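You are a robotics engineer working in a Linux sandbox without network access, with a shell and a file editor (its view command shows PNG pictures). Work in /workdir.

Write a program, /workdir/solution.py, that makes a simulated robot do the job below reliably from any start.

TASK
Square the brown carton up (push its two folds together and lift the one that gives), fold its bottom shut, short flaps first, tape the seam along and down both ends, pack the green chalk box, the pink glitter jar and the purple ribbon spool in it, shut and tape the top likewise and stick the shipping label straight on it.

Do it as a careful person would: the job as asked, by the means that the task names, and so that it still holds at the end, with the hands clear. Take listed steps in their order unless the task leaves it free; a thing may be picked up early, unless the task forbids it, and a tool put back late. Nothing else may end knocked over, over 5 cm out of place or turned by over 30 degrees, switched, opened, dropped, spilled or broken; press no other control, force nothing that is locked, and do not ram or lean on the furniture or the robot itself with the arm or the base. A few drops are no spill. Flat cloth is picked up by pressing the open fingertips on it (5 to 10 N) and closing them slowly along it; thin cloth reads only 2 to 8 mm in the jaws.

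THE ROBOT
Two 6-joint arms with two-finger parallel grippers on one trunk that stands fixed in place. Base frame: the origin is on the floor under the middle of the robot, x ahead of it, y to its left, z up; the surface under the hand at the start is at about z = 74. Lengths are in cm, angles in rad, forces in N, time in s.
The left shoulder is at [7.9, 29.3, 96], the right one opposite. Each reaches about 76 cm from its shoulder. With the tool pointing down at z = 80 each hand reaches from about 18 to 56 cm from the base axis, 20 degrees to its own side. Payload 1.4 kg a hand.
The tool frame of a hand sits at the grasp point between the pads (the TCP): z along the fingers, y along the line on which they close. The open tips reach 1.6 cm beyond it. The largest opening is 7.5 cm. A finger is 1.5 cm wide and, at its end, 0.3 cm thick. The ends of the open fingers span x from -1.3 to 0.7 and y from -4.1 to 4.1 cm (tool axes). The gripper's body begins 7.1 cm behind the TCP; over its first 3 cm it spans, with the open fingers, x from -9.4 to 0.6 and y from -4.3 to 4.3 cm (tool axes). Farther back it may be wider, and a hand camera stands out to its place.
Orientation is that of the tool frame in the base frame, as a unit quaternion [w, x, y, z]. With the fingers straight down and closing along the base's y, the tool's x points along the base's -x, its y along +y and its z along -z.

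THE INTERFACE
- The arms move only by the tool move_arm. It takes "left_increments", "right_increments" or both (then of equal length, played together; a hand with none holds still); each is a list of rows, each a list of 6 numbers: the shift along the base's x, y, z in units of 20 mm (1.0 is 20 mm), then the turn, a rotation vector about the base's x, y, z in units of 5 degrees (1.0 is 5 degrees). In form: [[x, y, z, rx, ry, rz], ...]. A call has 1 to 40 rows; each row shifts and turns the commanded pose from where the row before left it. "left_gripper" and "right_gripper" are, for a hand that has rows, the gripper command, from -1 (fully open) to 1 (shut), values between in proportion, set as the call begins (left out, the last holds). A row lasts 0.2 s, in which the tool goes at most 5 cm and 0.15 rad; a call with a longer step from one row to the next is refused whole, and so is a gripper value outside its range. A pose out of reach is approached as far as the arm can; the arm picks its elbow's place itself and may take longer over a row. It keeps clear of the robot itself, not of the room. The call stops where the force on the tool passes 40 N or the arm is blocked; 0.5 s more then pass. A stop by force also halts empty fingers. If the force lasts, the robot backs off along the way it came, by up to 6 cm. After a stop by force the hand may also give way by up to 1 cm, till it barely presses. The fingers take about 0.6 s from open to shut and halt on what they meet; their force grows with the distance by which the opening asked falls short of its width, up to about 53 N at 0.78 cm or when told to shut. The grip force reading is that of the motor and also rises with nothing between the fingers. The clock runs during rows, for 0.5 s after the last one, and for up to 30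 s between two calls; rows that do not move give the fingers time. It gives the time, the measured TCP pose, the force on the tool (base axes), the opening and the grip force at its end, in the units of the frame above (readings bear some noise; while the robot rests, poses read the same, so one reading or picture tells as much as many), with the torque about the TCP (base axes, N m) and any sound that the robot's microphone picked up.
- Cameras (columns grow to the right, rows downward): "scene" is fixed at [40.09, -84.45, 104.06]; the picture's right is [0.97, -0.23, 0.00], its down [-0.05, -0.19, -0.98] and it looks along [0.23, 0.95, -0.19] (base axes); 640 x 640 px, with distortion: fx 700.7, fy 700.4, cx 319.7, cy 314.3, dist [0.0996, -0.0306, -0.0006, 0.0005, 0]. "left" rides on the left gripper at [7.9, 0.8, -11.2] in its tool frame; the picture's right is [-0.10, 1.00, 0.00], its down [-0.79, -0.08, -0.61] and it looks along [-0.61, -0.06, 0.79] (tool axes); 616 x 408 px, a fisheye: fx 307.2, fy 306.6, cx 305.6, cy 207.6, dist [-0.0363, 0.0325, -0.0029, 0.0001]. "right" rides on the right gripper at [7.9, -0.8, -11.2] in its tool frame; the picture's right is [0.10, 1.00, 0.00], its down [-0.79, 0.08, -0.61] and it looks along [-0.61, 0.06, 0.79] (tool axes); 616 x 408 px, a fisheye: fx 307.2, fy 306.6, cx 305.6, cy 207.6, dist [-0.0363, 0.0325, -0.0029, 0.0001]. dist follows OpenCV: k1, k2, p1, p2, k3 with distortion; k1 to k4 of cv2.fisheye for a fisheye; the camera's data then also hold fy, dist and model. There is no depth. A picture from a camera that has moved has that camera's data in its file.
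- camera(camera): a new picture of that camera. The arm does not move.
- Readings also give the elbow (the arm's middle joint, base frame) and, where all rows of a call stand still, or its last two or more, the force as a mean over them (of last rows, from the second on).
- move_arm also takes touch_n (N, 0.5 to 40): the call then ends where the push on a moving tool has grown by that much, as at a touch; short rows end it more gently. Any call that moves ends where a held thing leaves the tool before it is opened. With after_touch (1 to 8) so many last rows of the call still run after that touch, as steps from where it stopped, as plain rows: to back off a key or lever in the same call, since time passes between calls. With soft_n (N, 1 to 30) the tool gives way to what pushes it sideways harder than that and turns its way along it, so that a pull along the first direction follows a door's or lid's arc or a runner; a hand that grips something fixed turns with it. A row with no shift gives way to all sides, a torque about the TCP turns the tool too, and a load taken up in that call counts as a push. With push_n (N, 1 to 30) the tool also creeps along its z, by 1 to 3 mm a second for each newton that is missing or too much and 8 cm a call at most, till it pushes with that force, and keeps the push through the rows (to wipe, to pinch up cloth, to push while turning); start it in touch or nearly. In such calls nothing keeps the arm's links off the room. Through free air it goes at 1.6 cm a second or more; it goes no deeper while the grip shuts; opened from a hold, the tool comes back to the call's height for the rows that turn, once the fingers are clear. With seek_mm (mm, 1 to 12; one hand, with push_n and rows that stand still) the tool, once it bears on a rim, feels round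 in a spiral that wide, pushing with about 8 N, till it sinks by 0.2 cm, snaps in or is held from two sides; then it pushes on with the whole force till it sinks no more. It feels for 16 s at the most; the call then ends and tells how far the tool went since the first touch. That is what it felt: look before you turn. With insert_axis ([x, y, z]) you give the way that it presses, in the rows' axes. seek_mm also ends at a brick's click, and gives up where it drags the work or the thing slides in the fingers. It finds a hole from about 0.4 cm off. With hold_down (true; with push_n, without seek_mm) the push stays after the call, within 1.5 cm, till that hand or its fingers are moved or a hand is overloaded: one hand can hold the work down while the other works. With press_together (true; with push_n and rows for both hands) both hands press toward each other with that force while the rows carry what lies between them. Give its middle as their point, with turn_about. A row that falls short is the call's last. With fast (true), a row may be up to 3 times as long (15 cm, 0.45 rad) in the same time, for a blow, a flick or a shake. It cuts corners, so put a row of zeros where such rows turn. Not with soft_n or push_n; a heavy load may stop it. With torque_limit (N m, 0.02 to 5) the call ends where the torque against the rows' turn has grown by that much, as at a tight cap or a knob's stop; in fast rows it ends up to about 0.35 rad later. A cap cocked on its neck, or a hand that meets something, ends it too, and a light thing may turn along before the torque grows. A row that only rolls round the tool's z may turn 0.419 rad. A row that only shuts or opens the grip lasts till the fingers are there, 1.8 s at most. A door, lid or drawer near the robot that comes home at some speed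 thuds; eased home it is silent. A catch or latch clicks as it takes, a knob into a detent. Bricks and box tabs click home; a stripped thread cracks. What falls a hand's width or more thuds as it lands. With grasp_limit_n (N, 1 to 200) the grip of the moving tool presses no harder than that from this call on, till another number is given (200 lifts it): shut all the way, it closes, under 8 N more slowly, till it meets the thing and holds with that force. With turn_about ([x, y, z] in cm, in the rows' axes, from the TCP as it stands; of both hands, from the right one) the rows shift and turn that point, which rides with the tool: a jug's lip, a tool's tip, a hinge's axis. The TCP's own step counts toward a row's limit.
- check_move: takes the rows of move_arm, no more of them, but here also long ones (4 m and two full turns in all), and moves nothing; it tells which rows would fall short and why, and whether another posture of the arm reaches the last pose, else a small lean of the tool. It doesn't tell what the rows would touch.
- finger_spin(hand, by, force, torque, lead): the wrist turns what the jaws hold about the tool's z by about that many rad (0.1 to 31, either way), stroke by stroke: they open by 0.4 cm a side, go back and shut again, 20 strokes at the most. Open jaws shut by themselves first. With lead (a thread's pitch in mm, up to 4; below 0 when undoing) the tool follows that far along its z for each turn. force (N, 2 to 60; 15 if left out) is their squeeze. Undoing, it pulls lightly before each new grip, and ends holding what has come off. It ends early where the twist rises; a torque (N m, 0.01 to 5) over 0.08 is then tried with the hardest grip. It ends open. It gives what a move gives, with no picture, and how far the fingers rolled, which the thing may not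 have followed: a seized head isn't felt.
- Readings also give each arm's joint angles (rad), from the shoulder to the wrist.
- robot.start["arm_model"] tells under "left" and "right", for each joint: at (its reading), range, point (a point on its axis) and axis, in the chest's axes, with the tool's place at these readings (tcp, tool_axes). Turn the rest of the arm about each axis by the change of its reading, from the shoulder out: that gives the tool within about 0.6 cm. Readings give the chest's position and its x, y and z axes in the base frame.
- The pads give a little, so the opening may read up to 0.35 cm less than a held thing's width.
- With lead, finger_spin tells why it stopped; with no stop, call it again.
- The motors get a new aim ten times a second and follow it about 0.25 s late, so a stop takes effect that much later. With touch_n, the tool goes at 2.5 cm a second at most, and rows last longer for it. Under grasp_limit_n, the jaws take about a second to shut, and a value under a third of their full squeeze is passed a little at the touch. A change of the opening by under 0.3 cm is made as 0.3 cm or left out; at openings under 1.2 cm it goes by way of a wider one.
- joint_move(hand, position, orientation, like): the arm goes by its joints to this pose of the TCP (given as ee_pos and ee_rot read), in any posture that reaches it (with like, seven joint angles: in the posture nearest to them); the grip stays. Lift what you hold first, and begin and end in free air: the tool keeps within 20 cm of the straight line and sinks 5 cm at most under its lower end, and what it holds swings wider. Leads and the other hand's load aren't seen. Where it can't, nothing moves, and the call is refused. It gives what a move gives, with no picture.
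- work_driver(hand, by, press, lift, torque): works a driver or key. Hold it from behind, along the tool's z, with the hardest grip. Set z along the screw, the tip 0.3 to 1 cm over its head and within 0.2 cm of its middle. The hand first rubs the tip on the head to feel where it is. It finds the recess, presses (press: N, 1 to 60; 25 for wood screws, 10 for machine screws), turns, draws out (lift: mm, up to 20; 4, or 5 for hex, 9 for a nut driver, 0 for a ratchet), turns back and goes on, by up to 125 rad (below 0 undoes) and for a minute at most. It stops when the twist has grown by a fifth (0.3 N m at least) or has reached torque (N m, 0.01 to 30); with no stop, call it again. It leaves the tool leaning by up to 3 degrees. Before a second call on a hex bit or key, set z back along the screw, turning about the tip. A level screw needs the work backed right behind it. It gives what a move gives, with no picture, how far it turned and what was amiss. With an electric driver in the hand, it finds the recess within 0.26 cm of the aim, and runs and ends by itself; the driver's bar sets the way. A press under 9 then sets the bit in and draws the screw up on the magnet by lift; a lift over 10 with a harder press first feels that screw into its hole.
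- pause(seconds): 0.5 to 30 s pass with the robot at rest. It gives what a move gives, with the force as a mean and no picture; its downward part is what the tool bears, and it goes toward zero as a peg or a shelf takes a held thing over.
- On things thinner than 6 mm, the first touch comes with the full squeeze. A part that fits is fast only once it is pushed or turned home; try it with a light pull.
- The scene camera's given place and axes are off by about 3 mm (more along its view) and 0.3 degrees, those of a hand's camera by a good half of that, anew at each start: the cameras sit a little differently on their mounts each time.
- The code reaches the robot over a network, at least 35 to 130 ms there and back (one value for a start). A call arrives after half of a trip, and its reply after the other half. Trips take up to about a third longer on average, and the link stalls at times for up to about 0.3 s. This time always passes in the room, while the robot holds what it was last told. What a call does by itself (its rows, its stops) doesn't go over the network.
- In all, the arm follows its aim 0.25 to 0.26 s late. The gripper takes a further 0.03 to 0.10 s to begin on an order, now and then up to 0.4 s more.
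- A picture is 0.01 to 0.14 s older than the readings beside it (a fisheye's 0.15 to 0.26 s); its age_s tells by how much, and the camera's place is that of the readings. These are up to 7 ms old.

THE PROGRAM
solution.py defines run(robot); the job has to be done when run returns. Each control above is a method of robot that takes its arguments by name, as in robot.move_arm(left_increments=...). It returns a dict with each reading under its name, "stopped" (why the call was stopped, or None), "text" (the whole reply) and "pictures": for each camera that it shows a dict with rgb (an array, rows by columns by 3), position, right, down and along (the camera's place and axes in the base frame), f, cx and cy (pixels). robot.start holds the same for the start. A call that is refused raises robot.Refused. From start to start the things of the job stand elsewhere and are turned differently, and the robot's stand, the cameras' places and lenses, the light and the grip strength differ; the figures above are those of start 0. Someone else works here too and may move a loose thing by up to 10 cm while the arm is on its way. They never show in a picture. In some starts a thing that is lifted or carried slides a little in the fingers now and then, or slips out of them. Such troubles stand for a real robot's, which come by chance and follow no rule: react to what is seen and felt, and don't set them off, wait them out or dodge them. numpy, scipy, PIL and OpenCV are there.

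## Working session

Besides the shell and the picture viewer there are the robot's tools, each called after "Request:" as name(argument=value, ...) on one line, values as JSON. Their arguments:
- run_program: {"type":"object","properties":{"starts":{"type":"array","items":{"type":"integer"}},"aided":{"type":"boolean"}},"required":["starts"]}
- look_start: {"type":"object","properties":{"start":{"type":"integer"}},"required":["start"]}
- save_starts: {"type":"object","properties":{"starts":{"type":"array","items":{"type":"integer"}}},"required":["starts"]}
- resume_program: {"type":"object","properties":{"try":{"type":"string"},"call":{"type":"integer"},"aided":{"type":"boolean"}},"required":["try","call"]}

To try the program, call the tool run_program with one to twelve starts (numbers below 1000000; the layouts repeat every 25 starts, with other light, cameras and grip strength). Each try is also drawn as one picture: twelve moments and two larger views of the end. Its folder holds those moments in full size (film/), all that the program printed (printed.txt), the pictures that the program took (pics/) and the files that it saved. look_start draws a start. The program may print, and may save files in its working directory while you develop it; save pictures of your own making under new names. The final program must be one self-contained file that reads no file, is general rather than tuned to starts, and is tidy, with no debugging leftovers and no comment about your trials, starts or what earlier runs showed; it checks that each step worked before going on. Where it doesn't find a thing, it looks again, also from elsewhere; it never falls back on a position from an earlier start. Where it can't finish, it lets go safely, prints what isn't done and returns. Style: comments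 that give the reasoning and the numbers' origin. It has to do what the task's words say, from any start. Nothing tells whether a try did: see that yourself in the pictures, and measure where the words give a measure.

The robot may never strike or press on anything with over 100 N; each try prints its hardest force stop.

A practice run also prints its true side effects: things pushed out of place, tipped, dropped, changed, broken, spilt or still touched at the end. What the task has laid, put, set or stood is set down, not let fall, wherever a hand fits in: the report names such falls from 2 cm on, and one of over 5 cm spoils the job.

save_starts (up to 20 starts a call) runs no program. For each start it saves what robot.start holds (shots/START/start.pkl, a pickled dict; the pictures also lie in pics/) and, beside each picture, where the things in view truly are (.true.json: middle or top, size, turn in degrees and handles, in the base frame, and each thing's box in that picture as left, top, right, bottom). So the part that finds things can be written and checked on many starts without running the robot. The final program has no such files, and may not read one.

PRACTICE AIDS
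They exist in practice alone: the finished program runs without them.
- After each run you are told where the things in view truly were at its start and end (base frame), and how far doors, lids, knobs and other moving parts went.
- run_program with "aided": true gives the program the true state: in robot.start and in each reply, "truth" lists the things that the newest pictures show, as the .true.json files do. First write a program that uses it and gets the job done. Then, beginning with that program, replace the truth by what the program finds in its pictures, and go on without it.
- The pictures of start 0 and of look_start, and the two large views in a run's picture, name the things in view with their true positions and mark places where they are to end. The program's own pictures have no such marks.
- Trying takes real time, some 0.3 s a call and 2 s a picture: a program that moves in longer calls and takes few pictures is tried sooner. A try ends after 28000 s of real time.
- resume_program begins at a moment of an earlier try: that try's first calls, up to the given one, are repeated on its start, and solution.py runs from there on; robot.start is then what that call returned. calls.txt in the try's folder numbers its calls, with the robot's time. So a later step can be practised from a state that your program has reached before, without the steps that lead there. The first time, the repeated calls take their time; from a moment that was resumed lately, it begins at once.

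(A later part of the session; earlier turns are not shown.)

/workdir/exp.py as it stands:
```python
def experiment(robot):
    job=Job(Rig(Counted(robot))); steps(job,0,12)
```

```bash
cd /workdir; cat tools/sum.sh; echo; tools/sum.sh 113 | cut -c1-220 | head -80; cat build.py; wc -l src/*
```

```text
#!/bin/bash
# sum.sh NNN [pattern]: troubles of each start of a run
for d in /workdir/runs/$1_*; do echo "## $(basename $d) last: $(grep '=====' $d/log.txt | tail -1)"; grep -E "TROUBLE|CRASH|!!|SOUND${2:+|$2}" $d/log.txt | cut -c1-${W:-210} | head -${N:-12}; done

## 113_start175 last: ===== 12 END
## 113_start177 last: ===== 12 END
## 113_start178 last: ===== 12 END
## 113_start180 last: ===== 12 END
## 113_start181 last: ===== 12 END
## 113_start182 last: ===== 12 END
TROUBLE the ribbon spool is out of reach ['pack_item:take_item(rig, "left", name, PACKING_LEA', 'take_item:grip = close_in(rig, side, name, choose,', 'close_in:grip = choose(rig.things[name])', 'choose:raise Tr
## 113_start183 last: ===== 12 END
## 113_start184 last: ===== 12 END
TROUBLE stopped in row 7 (right hand): the held thing left the tool; the commanded pose is now the measured one ['move_gun:lay_gun(rig, place)', 'lay_gun:travel(rig, "right", eased(rig, "right",', 'travel:rig.p
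## 113_start188 last: ===== 12 END
## 113_start193 last: ===== 12 END
## 113_start196 last: ===== 12 END
## 113_start198 last: ===== 12 END
#!/usr/bin/env python3
"""build.py [exp file] [run folder:checkpoint name]  -> solution.py (dev build)"""
import sys,glob,base64,pickle,os
os.chdir('/workdir')
exp=sys.argv[1] if len(sys.argv)>1 else 'exp.py'
s=''.join(open(f).read() for f in sorted(glob.glob('src/[0-9]*.py')))+open('src/dev.py').read()
ck='None'
if len(sys.argv)>2:
    run,name=sys.argv[2].split(':'); d=sorted(glob.glob(f'runs/{run}*'),key=len)[0]; raw=open(f'{d}/ckpt_{name}.pkl','rb').read()
    ck=repr(base64.b64encode(raw).decode()); print('resume',os.path.basename(d),'call',pickle.loads(raw)[0])
s+=f'CKPT={ck}\n'+open(exp).read()
compile(s,'solution.py','exec'); open('solution.py','w').write(s)
   135 src/00_head.py
   299 src/10_arm.py
   182 src/15_room.py
   135 src/20_view.py
   126 src/22_fit.py
    95 src/25_shapes.py
   140 src/28_look.py
   129 src/30_calib.py
   119 src/35_carton.py
   161 src/38_square.py
   156 src/40_box.py
   148 src/50_flaps.py
   216 src/60_tape.py
   114 src/70_pack.py
   142 src/75_label.py
   186 src/80_plan.py
   209 src/90_main.py
   145 src/dev.py
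  2837 total
```

```bash
cd /workdir; cat src/00_head.py src/10_arm.py
```

```text
"""Square, tape, pack, seal and label a shipping carton with two soft arms."""
from contextlib import suppress
from copy import copy
from itertools import islice, product

import cv2
import numpy as np
from scipy.ndimage import gaussian_filter, map_coordinates, maximum_filter, uniform_filter
from scipy.optimize import least_squares, minimize
from scipy.spatial.distance import cdist
from scipy.spatial.transform import Rotation

TABLE = 74.0  # height of the work top, cm
SIDES = {"left": 1, "right": -1}  # the sign of y on each arm's side
OTHER = {"left": "right", "right": "left"}


class Trouble(Exception):
    """A step did not work."""


class NoWay(Trouble):
    """An arm cannot get to a pose from where it is."""


class Halted(Trouble):
    """The robot ended a move early: it met something, or lost what it held."""


# ---------------------------------------------------------------- geometry

def vec(*values):
    return np.array(values, float)


X, Y, Z = np.eye(3)
NO_PUSH = np.zeros(3)
DOWN = np.diag([-1.0, 1.0, -1.0])  # fingers down, closing along the base's y


def unit(v):
    v = np.asarray(v, float)
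    return v / np.linalg.norm(v)


def exp(v):
    """Rotation matrix of a rotation vector (rad)."""
    return cv2.Rodrigues(np.asarray(v, float).copy())[0]


def log(R):
    return Rotation.from_matrix(R).as_rotvec()


def rot(axis, degrees):
    return exp(unit(axis) * np.radians(degrees))


def sind(degrees):
    return np.sin(np.radians(degrees))


def cosd(degrees):
    return np.cos(np.radians(degrees))


def heading(v):
    return np.degrees(np.arctan2(v[1], v[0]))


def wrap(degrees, period=360.0):
    return (degrees + period / 2) % period - period / 2


def axes(z, x=None, y=None):
    """Tool orientation with the fingers along z, and x (or y) as near as can be to the one given."""
    z = unit(z)
    if x is not None:
        x = unit(x - z * (x @ z))
        return np.column_stack([x, np.cross(z, x), z])
    y = unit(y - z * (y @ z))
    return np.column_stack([np.cross(y, z), y, z])


class Pose:
    """A frame: origin p and axes R (columns). a @ b chains frames; a(points) maps points."""

    def __init__(self, p=(0, 0, 0), R=np.eye(3)):
        self.p, self.R = np.array(p, float), np.array(R, float)

    def __matmul__(self, other):
        return Pose(self(other.p), self.R @ other.R)

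    def __call__(self, points):
        return np.asarray(points, float) @ self.R.T + self.p

    def __add__(self, shift):
        return Pose(self.p + shift, self.R)

    def inv(self):
        return Pose(-self.R.T @ self.p, self.R.T)

    def turned(self, R, about):
        return Pose(about + R @ (self.p - about), R @ self.R)

    def toward(self, other, t):
        return Pose(self.p + t * (other.p - self.p), exp(t * log(other.R @ self.R.T)) @ self.R)


TIP = vec(-0.1, 0, 1.6)  # middle of the shut fingertips in the tool frame


def tip_at(point, R, tip=TIP):
    """The tool pose that has its fingertips (or another point of it) at point."""
    return Pose(point - R @ tip, R)


def aslant(bearing, lean):
    """Tool axes with the fingers down and the camera's side toward bearing; the hand leans that
    way by lean degrees."""
    out = rot(Z, bearing) @ X
    return axes(-out * sind(lean) - Z * cosd(lean), x=out)


def flat(x, y, yaw, z=TABLE):
    return Pose((x, y, z), rot(Z, yaw))


def numbers_of(pose):
    """x, y and heading of a level frame."""
    return vec(*pose.p[:2], heading(pose.R[:, 0]))


def alike(a, b, cm, degrees):
    return np.linalg.norm(a.p - b.p) < cm and np.degrees(np.linalg.norm(log(a.R @ b.R.T))) < degrees


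# ---------------------------------------------------------------- the arms
# Link lengths and joint ranges are those of robot.start["arm_model"], reduced to
# the six joints that move: turret, shoulder, elbow, wrist pitch, wrist swing, roll.

UPPER, FORE, FORE_BEND = 26.4, np.hypot(24.5, 6.0), np.arctan2(6.0, 24.5)
WRIST, HAND, HAND_SIDE = 7.4, 16.63, 4.4
LOW = vec(-2.583, -1.536, 0.035, -1.536, 0.035, -2.059)
HIGH = vec(3.019, 2.059, 3.054, 1.536, 3.107, 2.059)
AHEAD = np.array([[0, 0, 1.0], [0, 1, 0], [-1, 0, 0]])  # the tool with a straight wrist
# The servos act as springs (N m/rad: force reading against lag) with dry friction
# (N m: lag at rest times stiffness). Both are fed forward.
STIFFNESS = vec(80, 80, 80, 10, 10, 10)
FRICTION = vec(0.33, 1.05, 0.8, 0.105, 0.095, 0.07)
# Beyond the encoders the links bend (rad per N m) and have a little play (rad).
BENDING = np.radians([0.1, 0.11, 0.06, 0.45, 0.45, 0.45])
PLAY = np.radians([0.16, 0.04, 0.04, 0.03, 0.07, 0.0])
CAMERA = vec(7.9, 0, -11.2)  # about where a hand's camera sits in the tool frame


def inverse(side, pose):
    """Joint angles for a tool pose, and how far (rad) they are from any limit (< 0: no reach)."""
    g, R = SIDES[side], pose.R
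    w = pose.p - HAND * R[:, 2] - HAND_SIDE * R[:, 0] - (6, 30 * g, 96)
    turret = np.arctan2(w[1], w[0])
    c, s = np.cos(turret), np.sin(turret)
    M = np.array([[c, s, 0], [-s, c, 0], [0, 0, 1]]) @ R @ AHEAD.T
    swing, roll = np.arcsin(np.clip(M[1, 0], -1, 1)), np.arctan2(-M[1, 2], M[1, 1])
    pitch = (np.arctan2(-M[2, 0], M[0, 0]) + np.pi / 2) % (2 * np.pi) - np.pi / 2
    r, h = np.hypot(w[0], w[1]) - 2 - WRIST * np.cos(pitch), w[2] + WRIST * np.sin(pitch)
    span = np.hypot(r, h)
    bend = np.arccos(np.clip((span ** 2 - UPPER ** 2 - FORE ** 2) / (2 * UPPER * FORE), -1, 1))
    shoulder = np.arctan2(r, h) - np.arctan2(FORE * np.sin(bend), UPPER + FORE * np.cos(bend))
    elbow = bend + FORE_BEND
    q = vec(-g * turret, shoulder, elbow, pitch + np.pi / 2 - shoulder - elbow,
            np.pi / 2 + g * swing, -g * roll)
    return q, min((q - LOW).min(), (HIGH - q).min(), (UPPER + FORE - span) / 10)


def chain(side, q):
    """The tool pose, and a point on each joint's axis and its direction."""
    g = SIDES[side]
    out, across = vec(np.cos(q[0]), -g * np.sin(q[0]), 0), vec(g * np.sin(q[0]), np.cos(q[0]), 0)
    base = vec(6, 30 * g, 96)
    shoulder = base + 2 * out
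    elbow = shoulder + UPPER * (np.sin(q[1]) * out + np.cos(q[1]) * Z)
    lean = q[1] + q[2] - FORE_BEND
    wrist = elbow + FORE * (np.sin(lean) * out + np.cos(lean) * Z)
    lean = q[1] + q[2] + q[3]
    ahead = np.sin(lean) * out + np.cos(lean) * Z
    up = np.cross(ahead, across)
    hub = wrist + WRIST * ahead
    z = np.sin(q[4]) * ahead - g * np.cos(q[4]) * across
    y0 = np.cross(up, z)
    x, y = -np.cos(q[5]) * up - g * np.sin(q[5]) * y0, np.cos(q[5]) * y0 - g * np.sin(q[5]) * up
    pose = Pose(hub + HAND * z + HAND_SIDE * x, np.column_stack([x, y, z]))
    return (pose, np.array([base, shoulder, elbow, wrist, hub, hub]),
            np.array([-g * Z, across, across, across, g * up, -g * z]))


def forward(side, q):
    return chain(side, q)[0]


def torques(side, q, force, point):
    """Joint torques (N m) of a force (N, base axes) at a point of the tool (tool frame)."""
    pose, points, directions = chain(side, q)
    return (np.cross(pose(point) - points, force) * directions).sum(1) / 100


def own_weight(side, q):
    """Joint torques of the arm's own weight; rough masses, as they only scale BENDING."""
    pose, points, directions = chain(side, q)
    places = [points[1:3].mean(0), points[2:4].mean(0), points[3:5].mean(0), points[4],
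              points[4] + 7 * pose.R[:, 2]]
    total = np.zeros(6)
    for carried_by, mass, place in zip((2, 3, 4, 4, 6), (1.4, 1.0, 0.45, 0.35, 0.75), places):
        moment = (np.cross(place - points, -9.81 * mass * Z) * directions).sum(1) / 100
        total[:carried_by] += moment[:carried_by]
    return total


class Arm:
    """One arm: what it is told, where it is meant to be, and how its readings err."""

    def __init__(self, side):
        self.side = side
        self.error = np.zeros(15)  # joint zeros (rad), hand mount (cm, rad), arm's foot (cm)
        self.told, self.sure = None, True  # the robot's commanded pose, and whether it is known for certain
        self.aim = None  # where the tool is truly meant to be
        self.outlook = None  # the last aim that was only for a picture, and may be given up
        self.read = None  # joint readings at the last reply
        self.way = np.zeros(6)  # way in which each joint last went, -1 to 1
        self.trim = np.zeros(6)  # what settling has added to the joint commands
        self.weight, self.weight_at = 0.0, np.zeros(3)  # N, and its place in the tool frame
        self.holds = None  # the name of what the hand carries, and the grip on it
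        self.held = np.zeros((0, 4))  # balls (tool frame) round that
        self.push, self.push_at = np.zeros(3), TIP  # force that the tool is to exert

    def empty(self):
        self.holds, self.held, self.weight, self.push_at = None, np.zeros((0, 4)), 0.0, TIP

    def load(self, q, push):
        return (torques(self.side, q, -self.weight * Z, self.weight_at)
                - torques(self.side, q, push, self.push_at))

    def flex(self, q, push):
        return BENDING * (own_weight(self.side, q) + self.load(q, push)) - PLAY * self.way

    def true_pose(self, q, flex, error=None):
        e = self.error if error is None else error
        return forward(self.side, q + e[:6] + flex) @ Pose(e[6:9], exp(e[9:12])) + e[12:]

    def where(self):
        return self.true_pose(self.read, self.flex(self.read, self.push))

    def joints(self, pose, push=None):
        """The readings at which the tool is truly at pose, and their margin to the limits."""
        e = self.error
        q, margin = inverse(self.side, (pose + -e[12:]) @ Pose(e[6:9], exp(e[9:12])).inv())
        reach = margin if q[2] < FORE_BEND + 0.6 else 1.0
        q = q - e[:6] - self.flex(q, self.push if push is None else push)
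        return q, min(reach, (q - LOW).min(), (HIGH - q).min())

    def command(self, q, push):
        """Joint commands that hold the readings q against friction and load."""
        return q + self.trim + (FRICTION * self.way - self.load(q, push)) / STIFFNESS


class Rig:
    """Moves both arms in true coordinates."""

    def __init__(self, robot):
        self.robot = robot
        self.arms = {side: Arm(side) for side in SIDES}
        self.things = {}  # name -> where each thing was last seen or put
        self.homes = {}  # name -> where a tool was first taken from
        self.room = {}  # name -> the block that it takes up
        self.greys = {}  # camera -> the table's colour in its last picture
        self.scene_error = Pose()  # where the fixed camera is, from where it is said to be
        self.doubted = None  # the place that the fixed camera last said the carton had left
        self.sounds = ""  # all that the microphone has picked up
        self.take(robot.start)
        for side, arm in self.arms.items():
            arm.told, arm.aim = self.reading(side), arm.where()

    def reading(self, side):
        w, x, y, z = self.reply[side + "_ee_rot"]
        return Pose(self.reply[side + "_ee_pos"], Rotation.from_quat([x, y, z, w]).as_matrix())

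    def take(self, reply):
        self.reply = reply
        self.sounds += " ".join(str(text) for name, text in reply.items() if "hear" in name)
        for side, arm in self.arms.items():
            arm.read = inverse(side, self.reading(side))[0]

    def where(self, side):
        return self.arms[side].where()

    def aim(self, side):
        return self.arms[side].aim

    def gap(self, side):
        return self.reply[side + "_finger_gap"]

    def margin(self, side, pose):
        return self.arms[side].joints(pose)[1]

    def play(self, paths, gaps=None, pushes=None, rest=0, **options):
        """Runs paths (side -> a pose for each row). gaps: jaw openings, cm. pushes: forces that
        the tools are to exert by the last row."""
        count = max(len(path) for path in paths.values())
        told = {}
        for side, path in paths.items():
            arm = self.arms[side]
            first, last = arm.push, np.asarray((pushes or {}).get(side, arm.push), float)
            before, told[side] = arm.joints(arm.aim)[0], []
            for k in range(count + rest):
                push = first + (last - first) * min(1, (k + 1) / count)
                q, margin = arm.joints(path[min(k, len(path) - 1)], push)
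                arm.sure &= margin > 0
                arm.way = np.clip(arm.way + (q - before) / 0.002, -1, 1)
                before = q
                told[side].append(forward(side, np.clip(arm.command(q, push), LOW + 0.015, HIGH - 0.015)))
            arm.aim, arm.push = path[-1], last
        self.send(told, gaps, **options)

    def send(self, told, gaps=None, **options):
        rows = {side: [] for side in told}
        for poses in zip(*told.values()):
            steps = {}
            for side, pose in zip(told, poses):
                arm = self.arms[side]
                steps[side] = np.r_[pose.p - arm.told.p, log(pose.R @ arm.told.R.T)]
                arm.told = pose
            # A row may go 5 cm and 0.15 rad at most; longer ones are split.
            parts = max(int(max(np.linalg.norm(s[:3]) / 4.9, np.linalg.norm(s[3:]) / 0.148)) + 1
                        for s in steps.values())
            for side, step in steps.items():
                rows[side] += [(np.r_[step[:3] / 2, np.degrees(step[3:]) / 5] / parts).tolist()] * parts
        for first in range(0, len(rows[side]), 40):
            call = dict(options)
            for side in told:
                call[side + "_increments"] = rows[side][first:first + 40]
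                if gaps and gaps.get(side) is not None:
                    call[side + "_gripper"] = float(np.clip(1 - 2 * gaps[side] / 7.5, -1, 1))
            self.take(self.robot.move_arm(**call))
            why = self.reply["stopped"] or " ".join(
                str(text) for name, text in self.reply.items() if "out of reach" in name)
            if why:
                # The robot has moved its commanded pose back to the tool; after a stop, in both arms.
                for side in SIDES if self.reply["stopped"] else told:
                    arm = self.arms[side]
                    arm.told, arm.trim, arm.way = self.reading(side), np.zeros(6), np.zeros(6)
                    arm.aim, arm.push, arm.sure = arm.where(), NO_PUSH, False
                raise Halted(why)

    def line(self, side, *poses, speed=2.0, spin=0.1, start=None):
        """Straight path through poses, at speed cm and spin rad a row."""
        path, a = [], start or self.aim(side)
        for b in poses:
            n = int(np.ceil(max(np.linalg.norm(b.p - a.p) / speed, np.linalg.norm(log(b.R @ a.R.T)) / spin, 1)))
            path += [a.toward(b, k / n) for k in range(1, n + 1)]
            a = b
        return path

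    def swing(self, side, pose, speed=3.5, spin=0.13, start=None):
        """Path on which the joints turn evenly: it never leaves their ranges."""
        a, b = inverse(side, start or self.aim(side))[0], inverse(side, pose)[0]
        fine = [forward(side, a + (b - a) * t) for t in np.linspace(0, 1, 9)]
        n = 8 * max(max(np.linalg.norm(v.p - u.p) / speed, np.linalg.norm(log(v.R @ u.R.T)) / spin)
                    for u, v in zip(fine, fine[1:]))
        n = max(1, int(np.ceil(n)))
        return [forward(side, a + (b - a) * k / n) for k in range(1, n)] + [pose]

    def go(self, side, *poses, speed=2.0, spin=0.1, gap=None, push=None, **options):
        self.play({side: self.line(side, *poses, speed=speed, spin=spin)}, {side: gap},
                         None if push is None else {side: push}, **options)

    def shift(self, side, by, **options):
        self.go(side, self.aim(side) + np.asarray(by, float), **options)

    def grip(self, side, gap, **options):
        """A row that does not move the arm at all lasts till the jaws are there."""
        self.send({side: [self.arms[side].told] * 3}, {side: gap}, **options)

    def lag(self, side, point=TIP):
        """How far a point of the tool is from where it is meant to be."""
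        return self.where(side)(point) - self.aim(side)(point)

    def catch_up(self, side):
        """After a stop or at the end of its reach the robot changes its commanded pose and does not say
        to what. In free air that shows as a lag beyond what friction explains, and the record is made good."""
        arm = self.arms[side]
        meant, got = forward(side, arm.joints(arm.aim)[0]), self.reading(side)
        if not (alike(meant, got, 1.5, 5) if arm.sure else alike(meant, got, 0.5, 2.5)):
            note("  catch up", self.robot.n, side, arm.sure, got.p - meant.p, np.degrees(log(got.R @ meant.R.T)))  # DEV
            arm.told = Pose(arm.told.p + got.p - meant.p, got.R @ meant.R.T @ arm.told.R)
            self.play({side: [arm.aim] * 3})
        arm.sure = True

    def settle(self, *sides, within=0.12, point=TIP, tries=3):
        """In free air: trims the joint commands till the tools are where they are meant to be."""
        for _ in range(tries):
            told = {}
            for side in sides:
                if np.linalg.norm(self.lag(side, point)) > within:
                    arm = self.arms[side]
                    q = arm.joints(arm.aim)[0]
                    miss = q - arm.read
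                    way = np.where(np.abs(miss) > 0.0015, np.sign(miss), arm.way)
                    # A joint that must go on is told to go farther; one that must turn back
                    # has its friction fed the other way, and keeps half of what it overshot.
                    arm.trim += np.where(np.abs(miss) > 0.0015, np.where(way * arm.way > 0, 1.0, 0.3), 0) * miss
                    arm.way = way
                    told[side] = [forward(side, np.clip(arm.command(q, arm.push), LOW + 0.015, HIGH - 0.015))] * 2
            if not told:
                break
            self.send(told)

    def look(self, name):
        """A picture, with a hand camera's place made good by the arm's calibration."""
        picture = self.robot.camera(camera=name)["pictures"][name]
        view = View(picture, self.arms.get(name), self.reading(name) if name in SIDES else None)
        if name not in SIDES:
            view.pose = view.pose @ self.scene_error
        for side, arm in self.arms.items():
            hand = placed(self.where(side), hand_balls(self.gap(side)))
            links, count = arm_balls(side, arm.read, np.zeros((0, 4))), len(FINGER_BALLS)
            view.hide([hand[:count], hand[count:2 * count], hand[2 * count:2 * count + 9]])
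            view.hide([np.array([(6, 30 * SIDES[side], z, 5.5) for z in (90, 98)])])  # its turret
            if arm.holds and arm.holds[0] != "label":
                view.hide([placed(self.where(side), arm.held)])
            if side != name:
                view.hide([hand[2 * count:], links[:4], links[3:10], links[9:]])
        view.balance(self.greys.get(name))
        self.greys[name] = view.grey
        return view
```

```bash
cd /workdir; cat src/15_room.py src/20_view.py; grep -c "# DEV" src/*.py
```

```text
# ---------------------------------------------------------------- keeping clear
# Arms are clouds of balls (x, y, z, radius), measured on pictures of one hand taken by the
# other; everything else is a block: a pose and half sizes.

PALM_BALLS = np.array([(x, y, -7.4, 1.9) for x in (-0.8, -4.3, -7.8) for y in (-2.9, 0, 2.9)]
                      + [(-4.4, 0, z, 3.1) for z in (-10.5, -13.5, -16.5)]
                      + [(-7.5, 0, -10, 2.0), (1, 0, -12.5, 1), (3.5, 0, -12.5, 1), (6, 0, -12.5, 1), (8.7, 0, -12.2, 2.0)])
FINGER_BALLS = np.array([(0.2, 0.1, 1.1, 0.5), (-0.8, 0.1, 1.1, 0.5), (-0.1, 0.3, -0.3, 0.85), (-1.5, 0.3, -0.3, 0.85),
                         (-0.4, 0.7, -2.2, 1.2), (-2.6, 0.7, -2.2, 1.2), (-0.6, 1.2, -5, 1.5), (-3, 1.2, -4.7, 1.5),
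                         (-5.6, 1.2, -5.3, 1.5), (-8.1, 1.2, -6, 1.5)])
# The slab that carries both arms, with the margin that the robot keeps from it, their turrets and the table.
FIXED = {"stand": (Pose((2, 0, 86.5)), vec(12.7, 42, 3.5)), "table": (Pose((60, 0, TABLE - 20)), vec(40, 99, 20)),
         **{side + " turret": (Pose((7, 30 * g, 95)), vec(7, 7, 7)) for side, g in SIDES.items()}}


def hand_balls(gap):
    finger = FINGER_BALLS + (0, gap / 2, 0, 0)
    return np.vstack([finger, finger * (1, -1, 1, 1), PALM_BALLS])


def placed(pose, balls):
    return np.column_stack([pose(balls[:, :3]), balls[:, 3]])


def arm_balls(side, q, hand):
    """The hand's balls (tool frame), placed, then 4 of the wrist, 6 of the forearm and 4 of the upper
    arm. These are fitted to where check_move says that the arms would meet."""
    pose, (_, shoulder, elbow, wrist, hub, _), directions = chain(side, q)
    motor, end = hub + 6 * SIDES[side] * directions[4], wrist + 2 * unit(np.cross(wrist - elbow, directions[2]))
    links = np.vstack([motor, np.linspace(hub, wrist, 3), np.linspace(end, elbow, 7)[1:], np.linspace(elbow, shoulder, 6)[1:-1]])
    return np.vstack([placed(pose, hand), np.column_stack([links, [3.7, 3.8, 4.4, 5.2] + [3.8] * 10])])


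def to_block(balls, pose, half):
    beyond = np.abs((balls[:, :3] - pose.p) @ pose.R) - half
    return (np.linalg.norm(np.maximum(beyond, 0), axis=1) + np.minimum(beyond.max(1), 0) - balls[:, 3]).min()


def to_balls(a, b):
    return (cdist(a[:, :3], b[:, :3]) - a[:, 3:] - b[:, 3]).min()


def from_trunk(balls):
    return min(to_block(balls, *block) for name, block in FIXED.items() if name != "table")


def clearances(rig, side, gap=None, ignore=()):
    """A function of the joint angles: the distances from that arm to the other and to each block."""
    def balls(side, gap):
        return np.vstack([hand_balls(max(rig.gap(side), gap or 0)), rig.arms[side].held])

    other = OTHER[side]
    hand, there = balls(side, gap), arm_balls(other, inverse(other, rig.aim(other))[0], balls(other, 0))
    blocks = [block for name, block in {**FIXED, **rig.room}.items() if name not in ignore]
    if "other arm" in ignore:
        there = there[-1:]

    def distances(q):
        here = arm_balls(side, q, hand)
        # The wrist stays well ahead of the turret's axis and of the robot: else the posture flips.
        wrist = here[len(hand) + 1:len(hand) + 4, :2] - (6, 30 * SIDES[side])
        ahead = min((wrist @ (np.cos(q[0]), -SIDES[side] * np.sin(q[0]))).min() - 9, wrist[0, 0])
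        arms = min(to_balls(here, there), to_balls(here[:len(hand)], here[-4:])) - 1
        return np.array([ahead, arms] + [to_block(here[:-4], *block) for block in blocks])

    return distances


def route(distances, first, last, raised, berth):
    """Joint angles to pass on a free way: straight, else over the top by way of the raised
    postures (one list for each end), else where two random trees meet."""
    # An end that is nearer to something than berth sets its own bound.
    least = np.minimum(berth, np.minimum(distances(first), distances(last)) - 0.2)

    def free(a, b):
        parts = np.linspace(0, 1, int(np.abs(b - a).max() / 0.05) + 2)[1:]
        return all((distances(a + (b - a) * t) >= least).all() for t in np.r_[parts[::-4], parts])

    trees = [[[end]] + [[end, q] for q in ups if free(end, q)] for end, ups in zip((first, last), raised)]
    ways = sorted((a + b[::-1] for a in trees[0] for b in trees[1]), key=lambda way: np.abs(np.diff(way, axis=0)).sum())
    for way in ways:
        if all(free(a, b) for a, b in zip(way, way[1:])):
            return way[1:]
    random = np.random.default_rng(0)
    for k in range(2000):
        mine, others = trees[k % 2], trees[1 - k % 2]
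        branch = mine[random.integers(len(mine))]
        q = branch[-1] + random.normal(0, (0.15, 0.2, 0.2, 0.25, 0.25, 0.25)) + 0.15 * (others[0][0] - branch[-1])
        q = np.clip(q, LOW + 0.12, HIGH - 0.12)
        if q[2] < FORE_BEND + 0.3 or not free(branch[-1], q):
            continue
        mine.append(branch + [q])
        near = min(others, key=lambda b: np.abs(b[-1] - q).max())
        if free(q, near[-1]):
            way = (mine[-1] + near[::-1])[::1 if k % 2 == 0 else -1]
            kept, i = [], 0
            while i < len(way) - 1:
                i = next(j for j in range(len(way) - 1, i, -1) if j == i + 1 or free(way[i], way[j]))
                kept.append(way[i])
            return kept
    raise NoWay("found no free way for an arm")


def eased(rig, side, pose):
    """pose, leaning toward the shoulder as far as the wrist needs: high up it cannot point down."""
    across = np.cross(pose.p - (6, 30 * SIDES[side], 0), Z)
    leans = (pose.turned(rot(across, angle), pose.p) for angle in range(0, 60, 2))
    return next((lean for lean in leans if rig.margin(side, lean) > 0.08), pose)


def ease(rig, side, poses, gap=7.5, ignore=()):
    """How comfortably an arm takes all these poses: the least of its distance from things (cm)
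    and its joints' margin (tenths of a rad)."""
    least = 10 * min(rig.margin(side, pose) for pose in poses)
    if least > 0:
        distances = clearances(rig, side, gap, ignore)
        least = min(least, *(distances(inverse(side, pose)[0]).min() for pose in poses))
    return least


def rise(rig, side, by, **options):
    rig.go(side, *[eased(rig, side, rig.aim(side) + h * Z) for h in np.linspace(0, by, int(by / 3) + 2)[1:]], **options)


def travel(rig, side, pose, gap=None, rest=0, speed=3.2):
    """Takes one hand to pose through free air."""
    def raised(pose):
        q = inverse(side, pose)[0]
        ups = [inverse(side, pose + rise * Z) for rise in (4, 8, 14, 20)]
        return [up for up, margin in ups if margin > 0.1] + [q - (0, tilt, 0, 0, 0, 0) for tilt in (0.25, 0.5)]

    here, other = rig.aim(side), rig.arms[OTHER[side]]
    if other.aim is other.outlook and clearances(rig, side, gap)(inverse(side, pose)[0])[1] < 2:
        park(rig, other.side)
    rig.arms[side].trim = np.zeros(6)  # it held for the last posture only
    # 2 cm covers the lag of the soft arms. If the robot finds that too near to itself, a wider way is taken.
    for berth in (2.0, 4.0, 6.0):
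        path = [here]
        for q in route(clearances(rig, side, gap), inverse(side, here)[0], inverse(side, pose)[0], (raised(here), raised(pose)), berth):
            path += rig.swing(side, forward(side, q), speed=speed, start=path[-1])
        try:
            rig.play({side: path[1:]}, {side: gap}, rest=rest)
            return rig.catch_up(side)
        except Halted as why:
            if "would meet" not in str(why):
                raise
            reached = np.argmin([np.abs(inverse(side, step)[0] - rig.arms[side].read).max() for step in path])
            rig.play({side: path[:max(1, reached)][::-1]})
    raise NoWay("an arm would meet the robot")


def back_off(rig):
    """Ends all pushing and takes the hands out of touch; what they carry stays held."""
    def stepped(side, pose):
        with suppress(Halted):
            if rig.margin(side, pose) > 0.03:
                rig.go(side, pose, speed=1)
                if np.linalg.norm(rig.lag(side)) < 2:
                    return True
                rig.go(side, rig.where(side))  # it is caught; pulling on would only wind the arm up
        return False

    for arm in rig.arms.values():
        arm.aim, arm.push, arm.trim = arm.where(), NO_PUSH, np.zeros(6)
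    with suppress(Halted):
        rig.play({side: [rig.aim(side)] * 2 for side in SIDES})
    for side, arm in rig.arms.items():
        if not arm.holds and clearances(rig, side)(arm.read)[2:].min() < 1.5:
            with suppress(Halted):
                rig.grip(side, rig.gap(side) + 3, grasp_limit_n=200)
            stepped(side, arm.aim + -3 * arm.aim.R[:, 2])
    ways = {side: [way for way in product((-1, 0, 1), (-1, 0, 1), (0, 1)) if any(way)] for side in SIDES}
    for _, side in product(range(7), SIDES):
        if clearances(rig, side)(rig.arms[side].read)[1:].min() < 1.5:
            # Straight up, unless another way leads farther off the robot itself.
            from_robot = clearances(rig, side, ignore=("table", *rig.room))
            steps = {way: eased(rig, side, rig.aim(side) + 3 * unit(way)) for way in ways[side]}
            way = max(steps, key=lambda way: min(3, from_robot(inverse(side, steps[way])[0])[1:].min()) + unit(way)[2])
            if not stepped(side, steps[way]):
                ways[side].remove(way)


# ---------------------------------------------------------------- pictures

# Colours as (log R/G, log B/G) against the grey table, which takes out the light and the
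# camera's cast, and the angle (degrees) by which a pixel's hue may differ. Read off pictures.
TINTS = {"card": (0.21, -0.31, 12), "orange": (0.42, -0.8, 12), "blue": (-0.47, 0.42, 20),
         "green": (-0.6, -0.27, 20), "slate": (-0.08, 0.12, 35)}


class View:
    """A picture and its camera: projection both ways, and where each colour is."""

    def __init__(self, picture, arm=None, reading=None):
        self.rgb = np.asarray(picture["rgb"])[..., :3]
        self.focal = vec(picture["f"], picture.get("fy", picture["f"]))
        self.centre = vec(picture["cx"], picture["cy"])
        self.dist = np.array(picture.get("dist", np.zeros(5)), float)
        self.fisheye = picture.get("model") == "fisheye"
        self.pose = Pose(picture["position"], np.column_stack([picture[k] for k in ("right", "down", "along")]))
        self.arm = arm
        if arm is not None:
            self.mount = reading.inv() @ self.pose
            self.q, self.flex = arm.read, arm.flex(arm.read, arm.push)
            self.pose = self.placed(arm.error)
        self.hidden = np.zeros(self.rgb.shape[:2], np.uint8)
        self.tints = {}

    def placed(self, error):
        return self.arm.true_pose(self.q, self.flex, error) @ self.mount

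    def project(self, points, pose=None):
        pose = pose or self.pose
        local, k = (np.atleast_2d(points) - pose.p) @ pose.R, self.dist
        if self.fisheye:
            r = np.hypot(local[:, 0], local[:, 1]) + 1e-9
            t = np.minimum(np.arctan2(r, local[:, 2]), 1.6)
            xy = local[:, :2] * (t * np.polyval([k[3], k[2], k[1], k[0], 1], t * t) / r)[:, None]
        else:
            xy = np.clip(local[:, :2] / np.maximum(local[:, 2:], 1e-3), -1.2, 1.2)
            a, b = xy.T
            r2 = a * a + b * b
            xy = xy * np.polyval([k[4], k[1], k[0], 1], r2)[:, None] + np.column_stack(
                [2 * k[2] * a * b + k[3] * (r2 + 2 * a * a), k[2] * (r2 + 2 * b * b) + 2 * k[3] * a * b])
        return xy * self.focal + self.centre

    def sample(self, channel, points):
        """A channel's values where points appear; nil outside the picture."""
        return map_coordinates(channel, self.project(points).T[::-1], order=1)

    def hide(self, groups):
        """Marks what the arms cover. groups: lists of balls, each list a convex piece."""
        for balls in groups:
            rays = balls[:, :3] - self.pose.p
            far = np.linalg.norm(rays, axis=1)
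            seen = (rays @ self.pose.R[:, 2] > 0.3 * far) & (far > balls[:, 3] + 1)
            if seen.any():
                radii = self.focal[0] * np.tan(np.arcsin(balls[seen, 3] / far[seen]).clip(0, 0.8))
                rims = self.project(balls[seen, :3])[:, None] + radii[:, None, None] * circle(1, 0, 12)[:, :2]
                cv2.fillConvexPoly(self.hidden, cv2.convexHull(rims.reshape(-1, 2).astype(np.int32)), 1)

    def balance(self, last):
        """Measures colours against the table's, or against last where too little of it is in view."""
        rgb = gaussian_filter(self.rgb.astype(np.float32), (0.7, 0.7, 0)) + 3
        spots = table_grid(vec(35, -60), vec(65, 25), 1.0).reshape(-1, 3)
        seen = np.column_stack([self.sample(rgb[..., k] * (1 - self.hidden), spots) for k in range(3)])
        seen = seen[(seen.min(1) > 60) & (seen.max(1) < (1.35 if last is None else 1.12) * (seen / (1 if last is None else last / last[1])).min(1))]
        self.grey = last
        if len(seen) > 300 or last is None:
            self.grey = np.median(seen[seen[:, 1] > 0.7 * np.percentile(seen[:, 1], 80)], 0) if len(seen) else np.full(3, 140.0)
        rgb /= self.grey
        self.light, self.chroma = rgb[..., 1], np.log(rgb[..., ::2] / rgb[..., 1:2])

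    def tint(self, name):
        """For each pixel: 1 where it has that colour, -1 where it has another, 0 where one cannot tell."""
        if name not in self.tints:
            strength = np.linalg.norm(self.chroma, axis=2)
            if name == "white":  # 1.5 times as bright as the table and more; the closing fills in print
                score = 6 * (cv2.morphologyEx(self.light, cv2.MORPH_CLOSE, np.ones((5, 5))) - 1.25 - strength)
            elif name == "table":
                score = np.minimum(25 * (0.09 - strength), 6 * np.minimum(self.light - 0.45, 1.3 - self.light))
            else:
                *colour, spread = TINTS[name]
                along, across = (self.chroma @ np.array([colour, (-colour[1], colour[0])]).T / np.dot(colour, colour)).transpose(2, 0, 1)
                off = np.degrees(np.abs(np.arctan2(across, along)))
                score = np.minimum(4 * along - (3 if name == "orange" else 2), 3 * (1 - off / spread))
                if name == "slate":
                    score = np.minimum(score, 8 * (0.7 - self.light))
            black = (self.light < 0.5) & (strength < 0.09) | (self.light < 0.1)  # grippers, print, the lens's rim
            self.tints[name] = np.where(black | (self.hidden > 0), 0, np.clip(score, -1, 1)).astype(np.float32)
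        return self.tints[name]

    def edges(self, channel, points, outward, along, reach, least):
        """For points on a model's edges: the pixel within reach px where channel drops most
        on the way out, the edge's normal in the picture, and whether the drop is over least."""
        pixels = self.project(points)
        tangent = self.project(points + 0.1 * along) - pixels
        normal = tangent[:, ::-1] * (1, -1) / (np.linalg.norm(tangent, axis=1)[:, None] + 1e-9)
        normal *= np.sign(((self.project(points + 0.1 * outward) - pixels) * normal).sum(1))[:, None]
        t = np.arange(-reach - 2, reach + 2.01, 0.5)
        track = pixels[:, None] + normal[:, None] * t[None, :, None]
        values = map_coordinates(channel, [track[..., 1], track[..., 0]], order=1, cval=np.nan)
        drop = np.nan_to_num(values[:, :-4] - values[:, 4:])
        i, rows = np.clip(drop.argmax(1), 1, drop.shape[1] - 2), np.arange(len(points))
        a, b, c = drop[rows, i - 1], drop[rows, i], drop[rows, i + 1]
        offset = t[i + 2] + 0.5 * np.clip((a - c) / (2 * (a - 2 * b + c) - 1e-9), -1, 1)
        return pixels + normal * offset[:, None], normal, b > least

    def brown(self):
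        """Red less blue: high on card, about nil on the grey table and on the card's dark edges."""
        rgb = self.rgb.astype(np.float32)
        return gaussian_filter(rgb[..., 0] - rgb[..., 2], 0.7)


def sample_edges(segments, spacing=0.7):
    """(start, end, outward) segments as points with their outward and along directions."""
    points, outward, along = [], [], []
    for a, b, out in segments:
        a, b = np.asarray(a, float), np.asarray(b, float)
        for t in np.linspace(0, 1, int(np.linalg.norm(b - a) / spacing) + 2):
            points.append(a + t * (b - a))
            outward.append(out)
            along.append(unit(b - a))
    return np.array(points), np.array(outward, float), np.array(along)


def table_grid(low, high, step, z=TABLE):
    """Points on a level, as an array by x and y."""
    x, y = np.meshgrid(np.arange(low[0], high[0], step), np.arange(low[1], high[1], step), indexing="ij")
    return np.stack([x, y, np.full_like(x, z)], axis=2)


def circle(radius, z, count=24):
    turn = np.linspace(0, 360, count, endpoint=False)
    return np.column_stack([radius * cosd(turn), radius * sind(turn), np.full(count, z)])
src/00_head.py:0
src/10_arm.py:1
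src/15_room.py:0
src/20_view.py:0
src/22_fit.py:0
src/25_shapes.py:0
src/28_look.py:2
src/30_calib.py:2
src/35_carton.py:2
src/38_square.py:5
src/40_box.py:3
src/50_flaps.py:5
src/60_tape.py:9
src/70_pack.py:3
src/75_label.py:5
src/80_plan.py:2
src/90_main.py:3
src/dev.py:0
```

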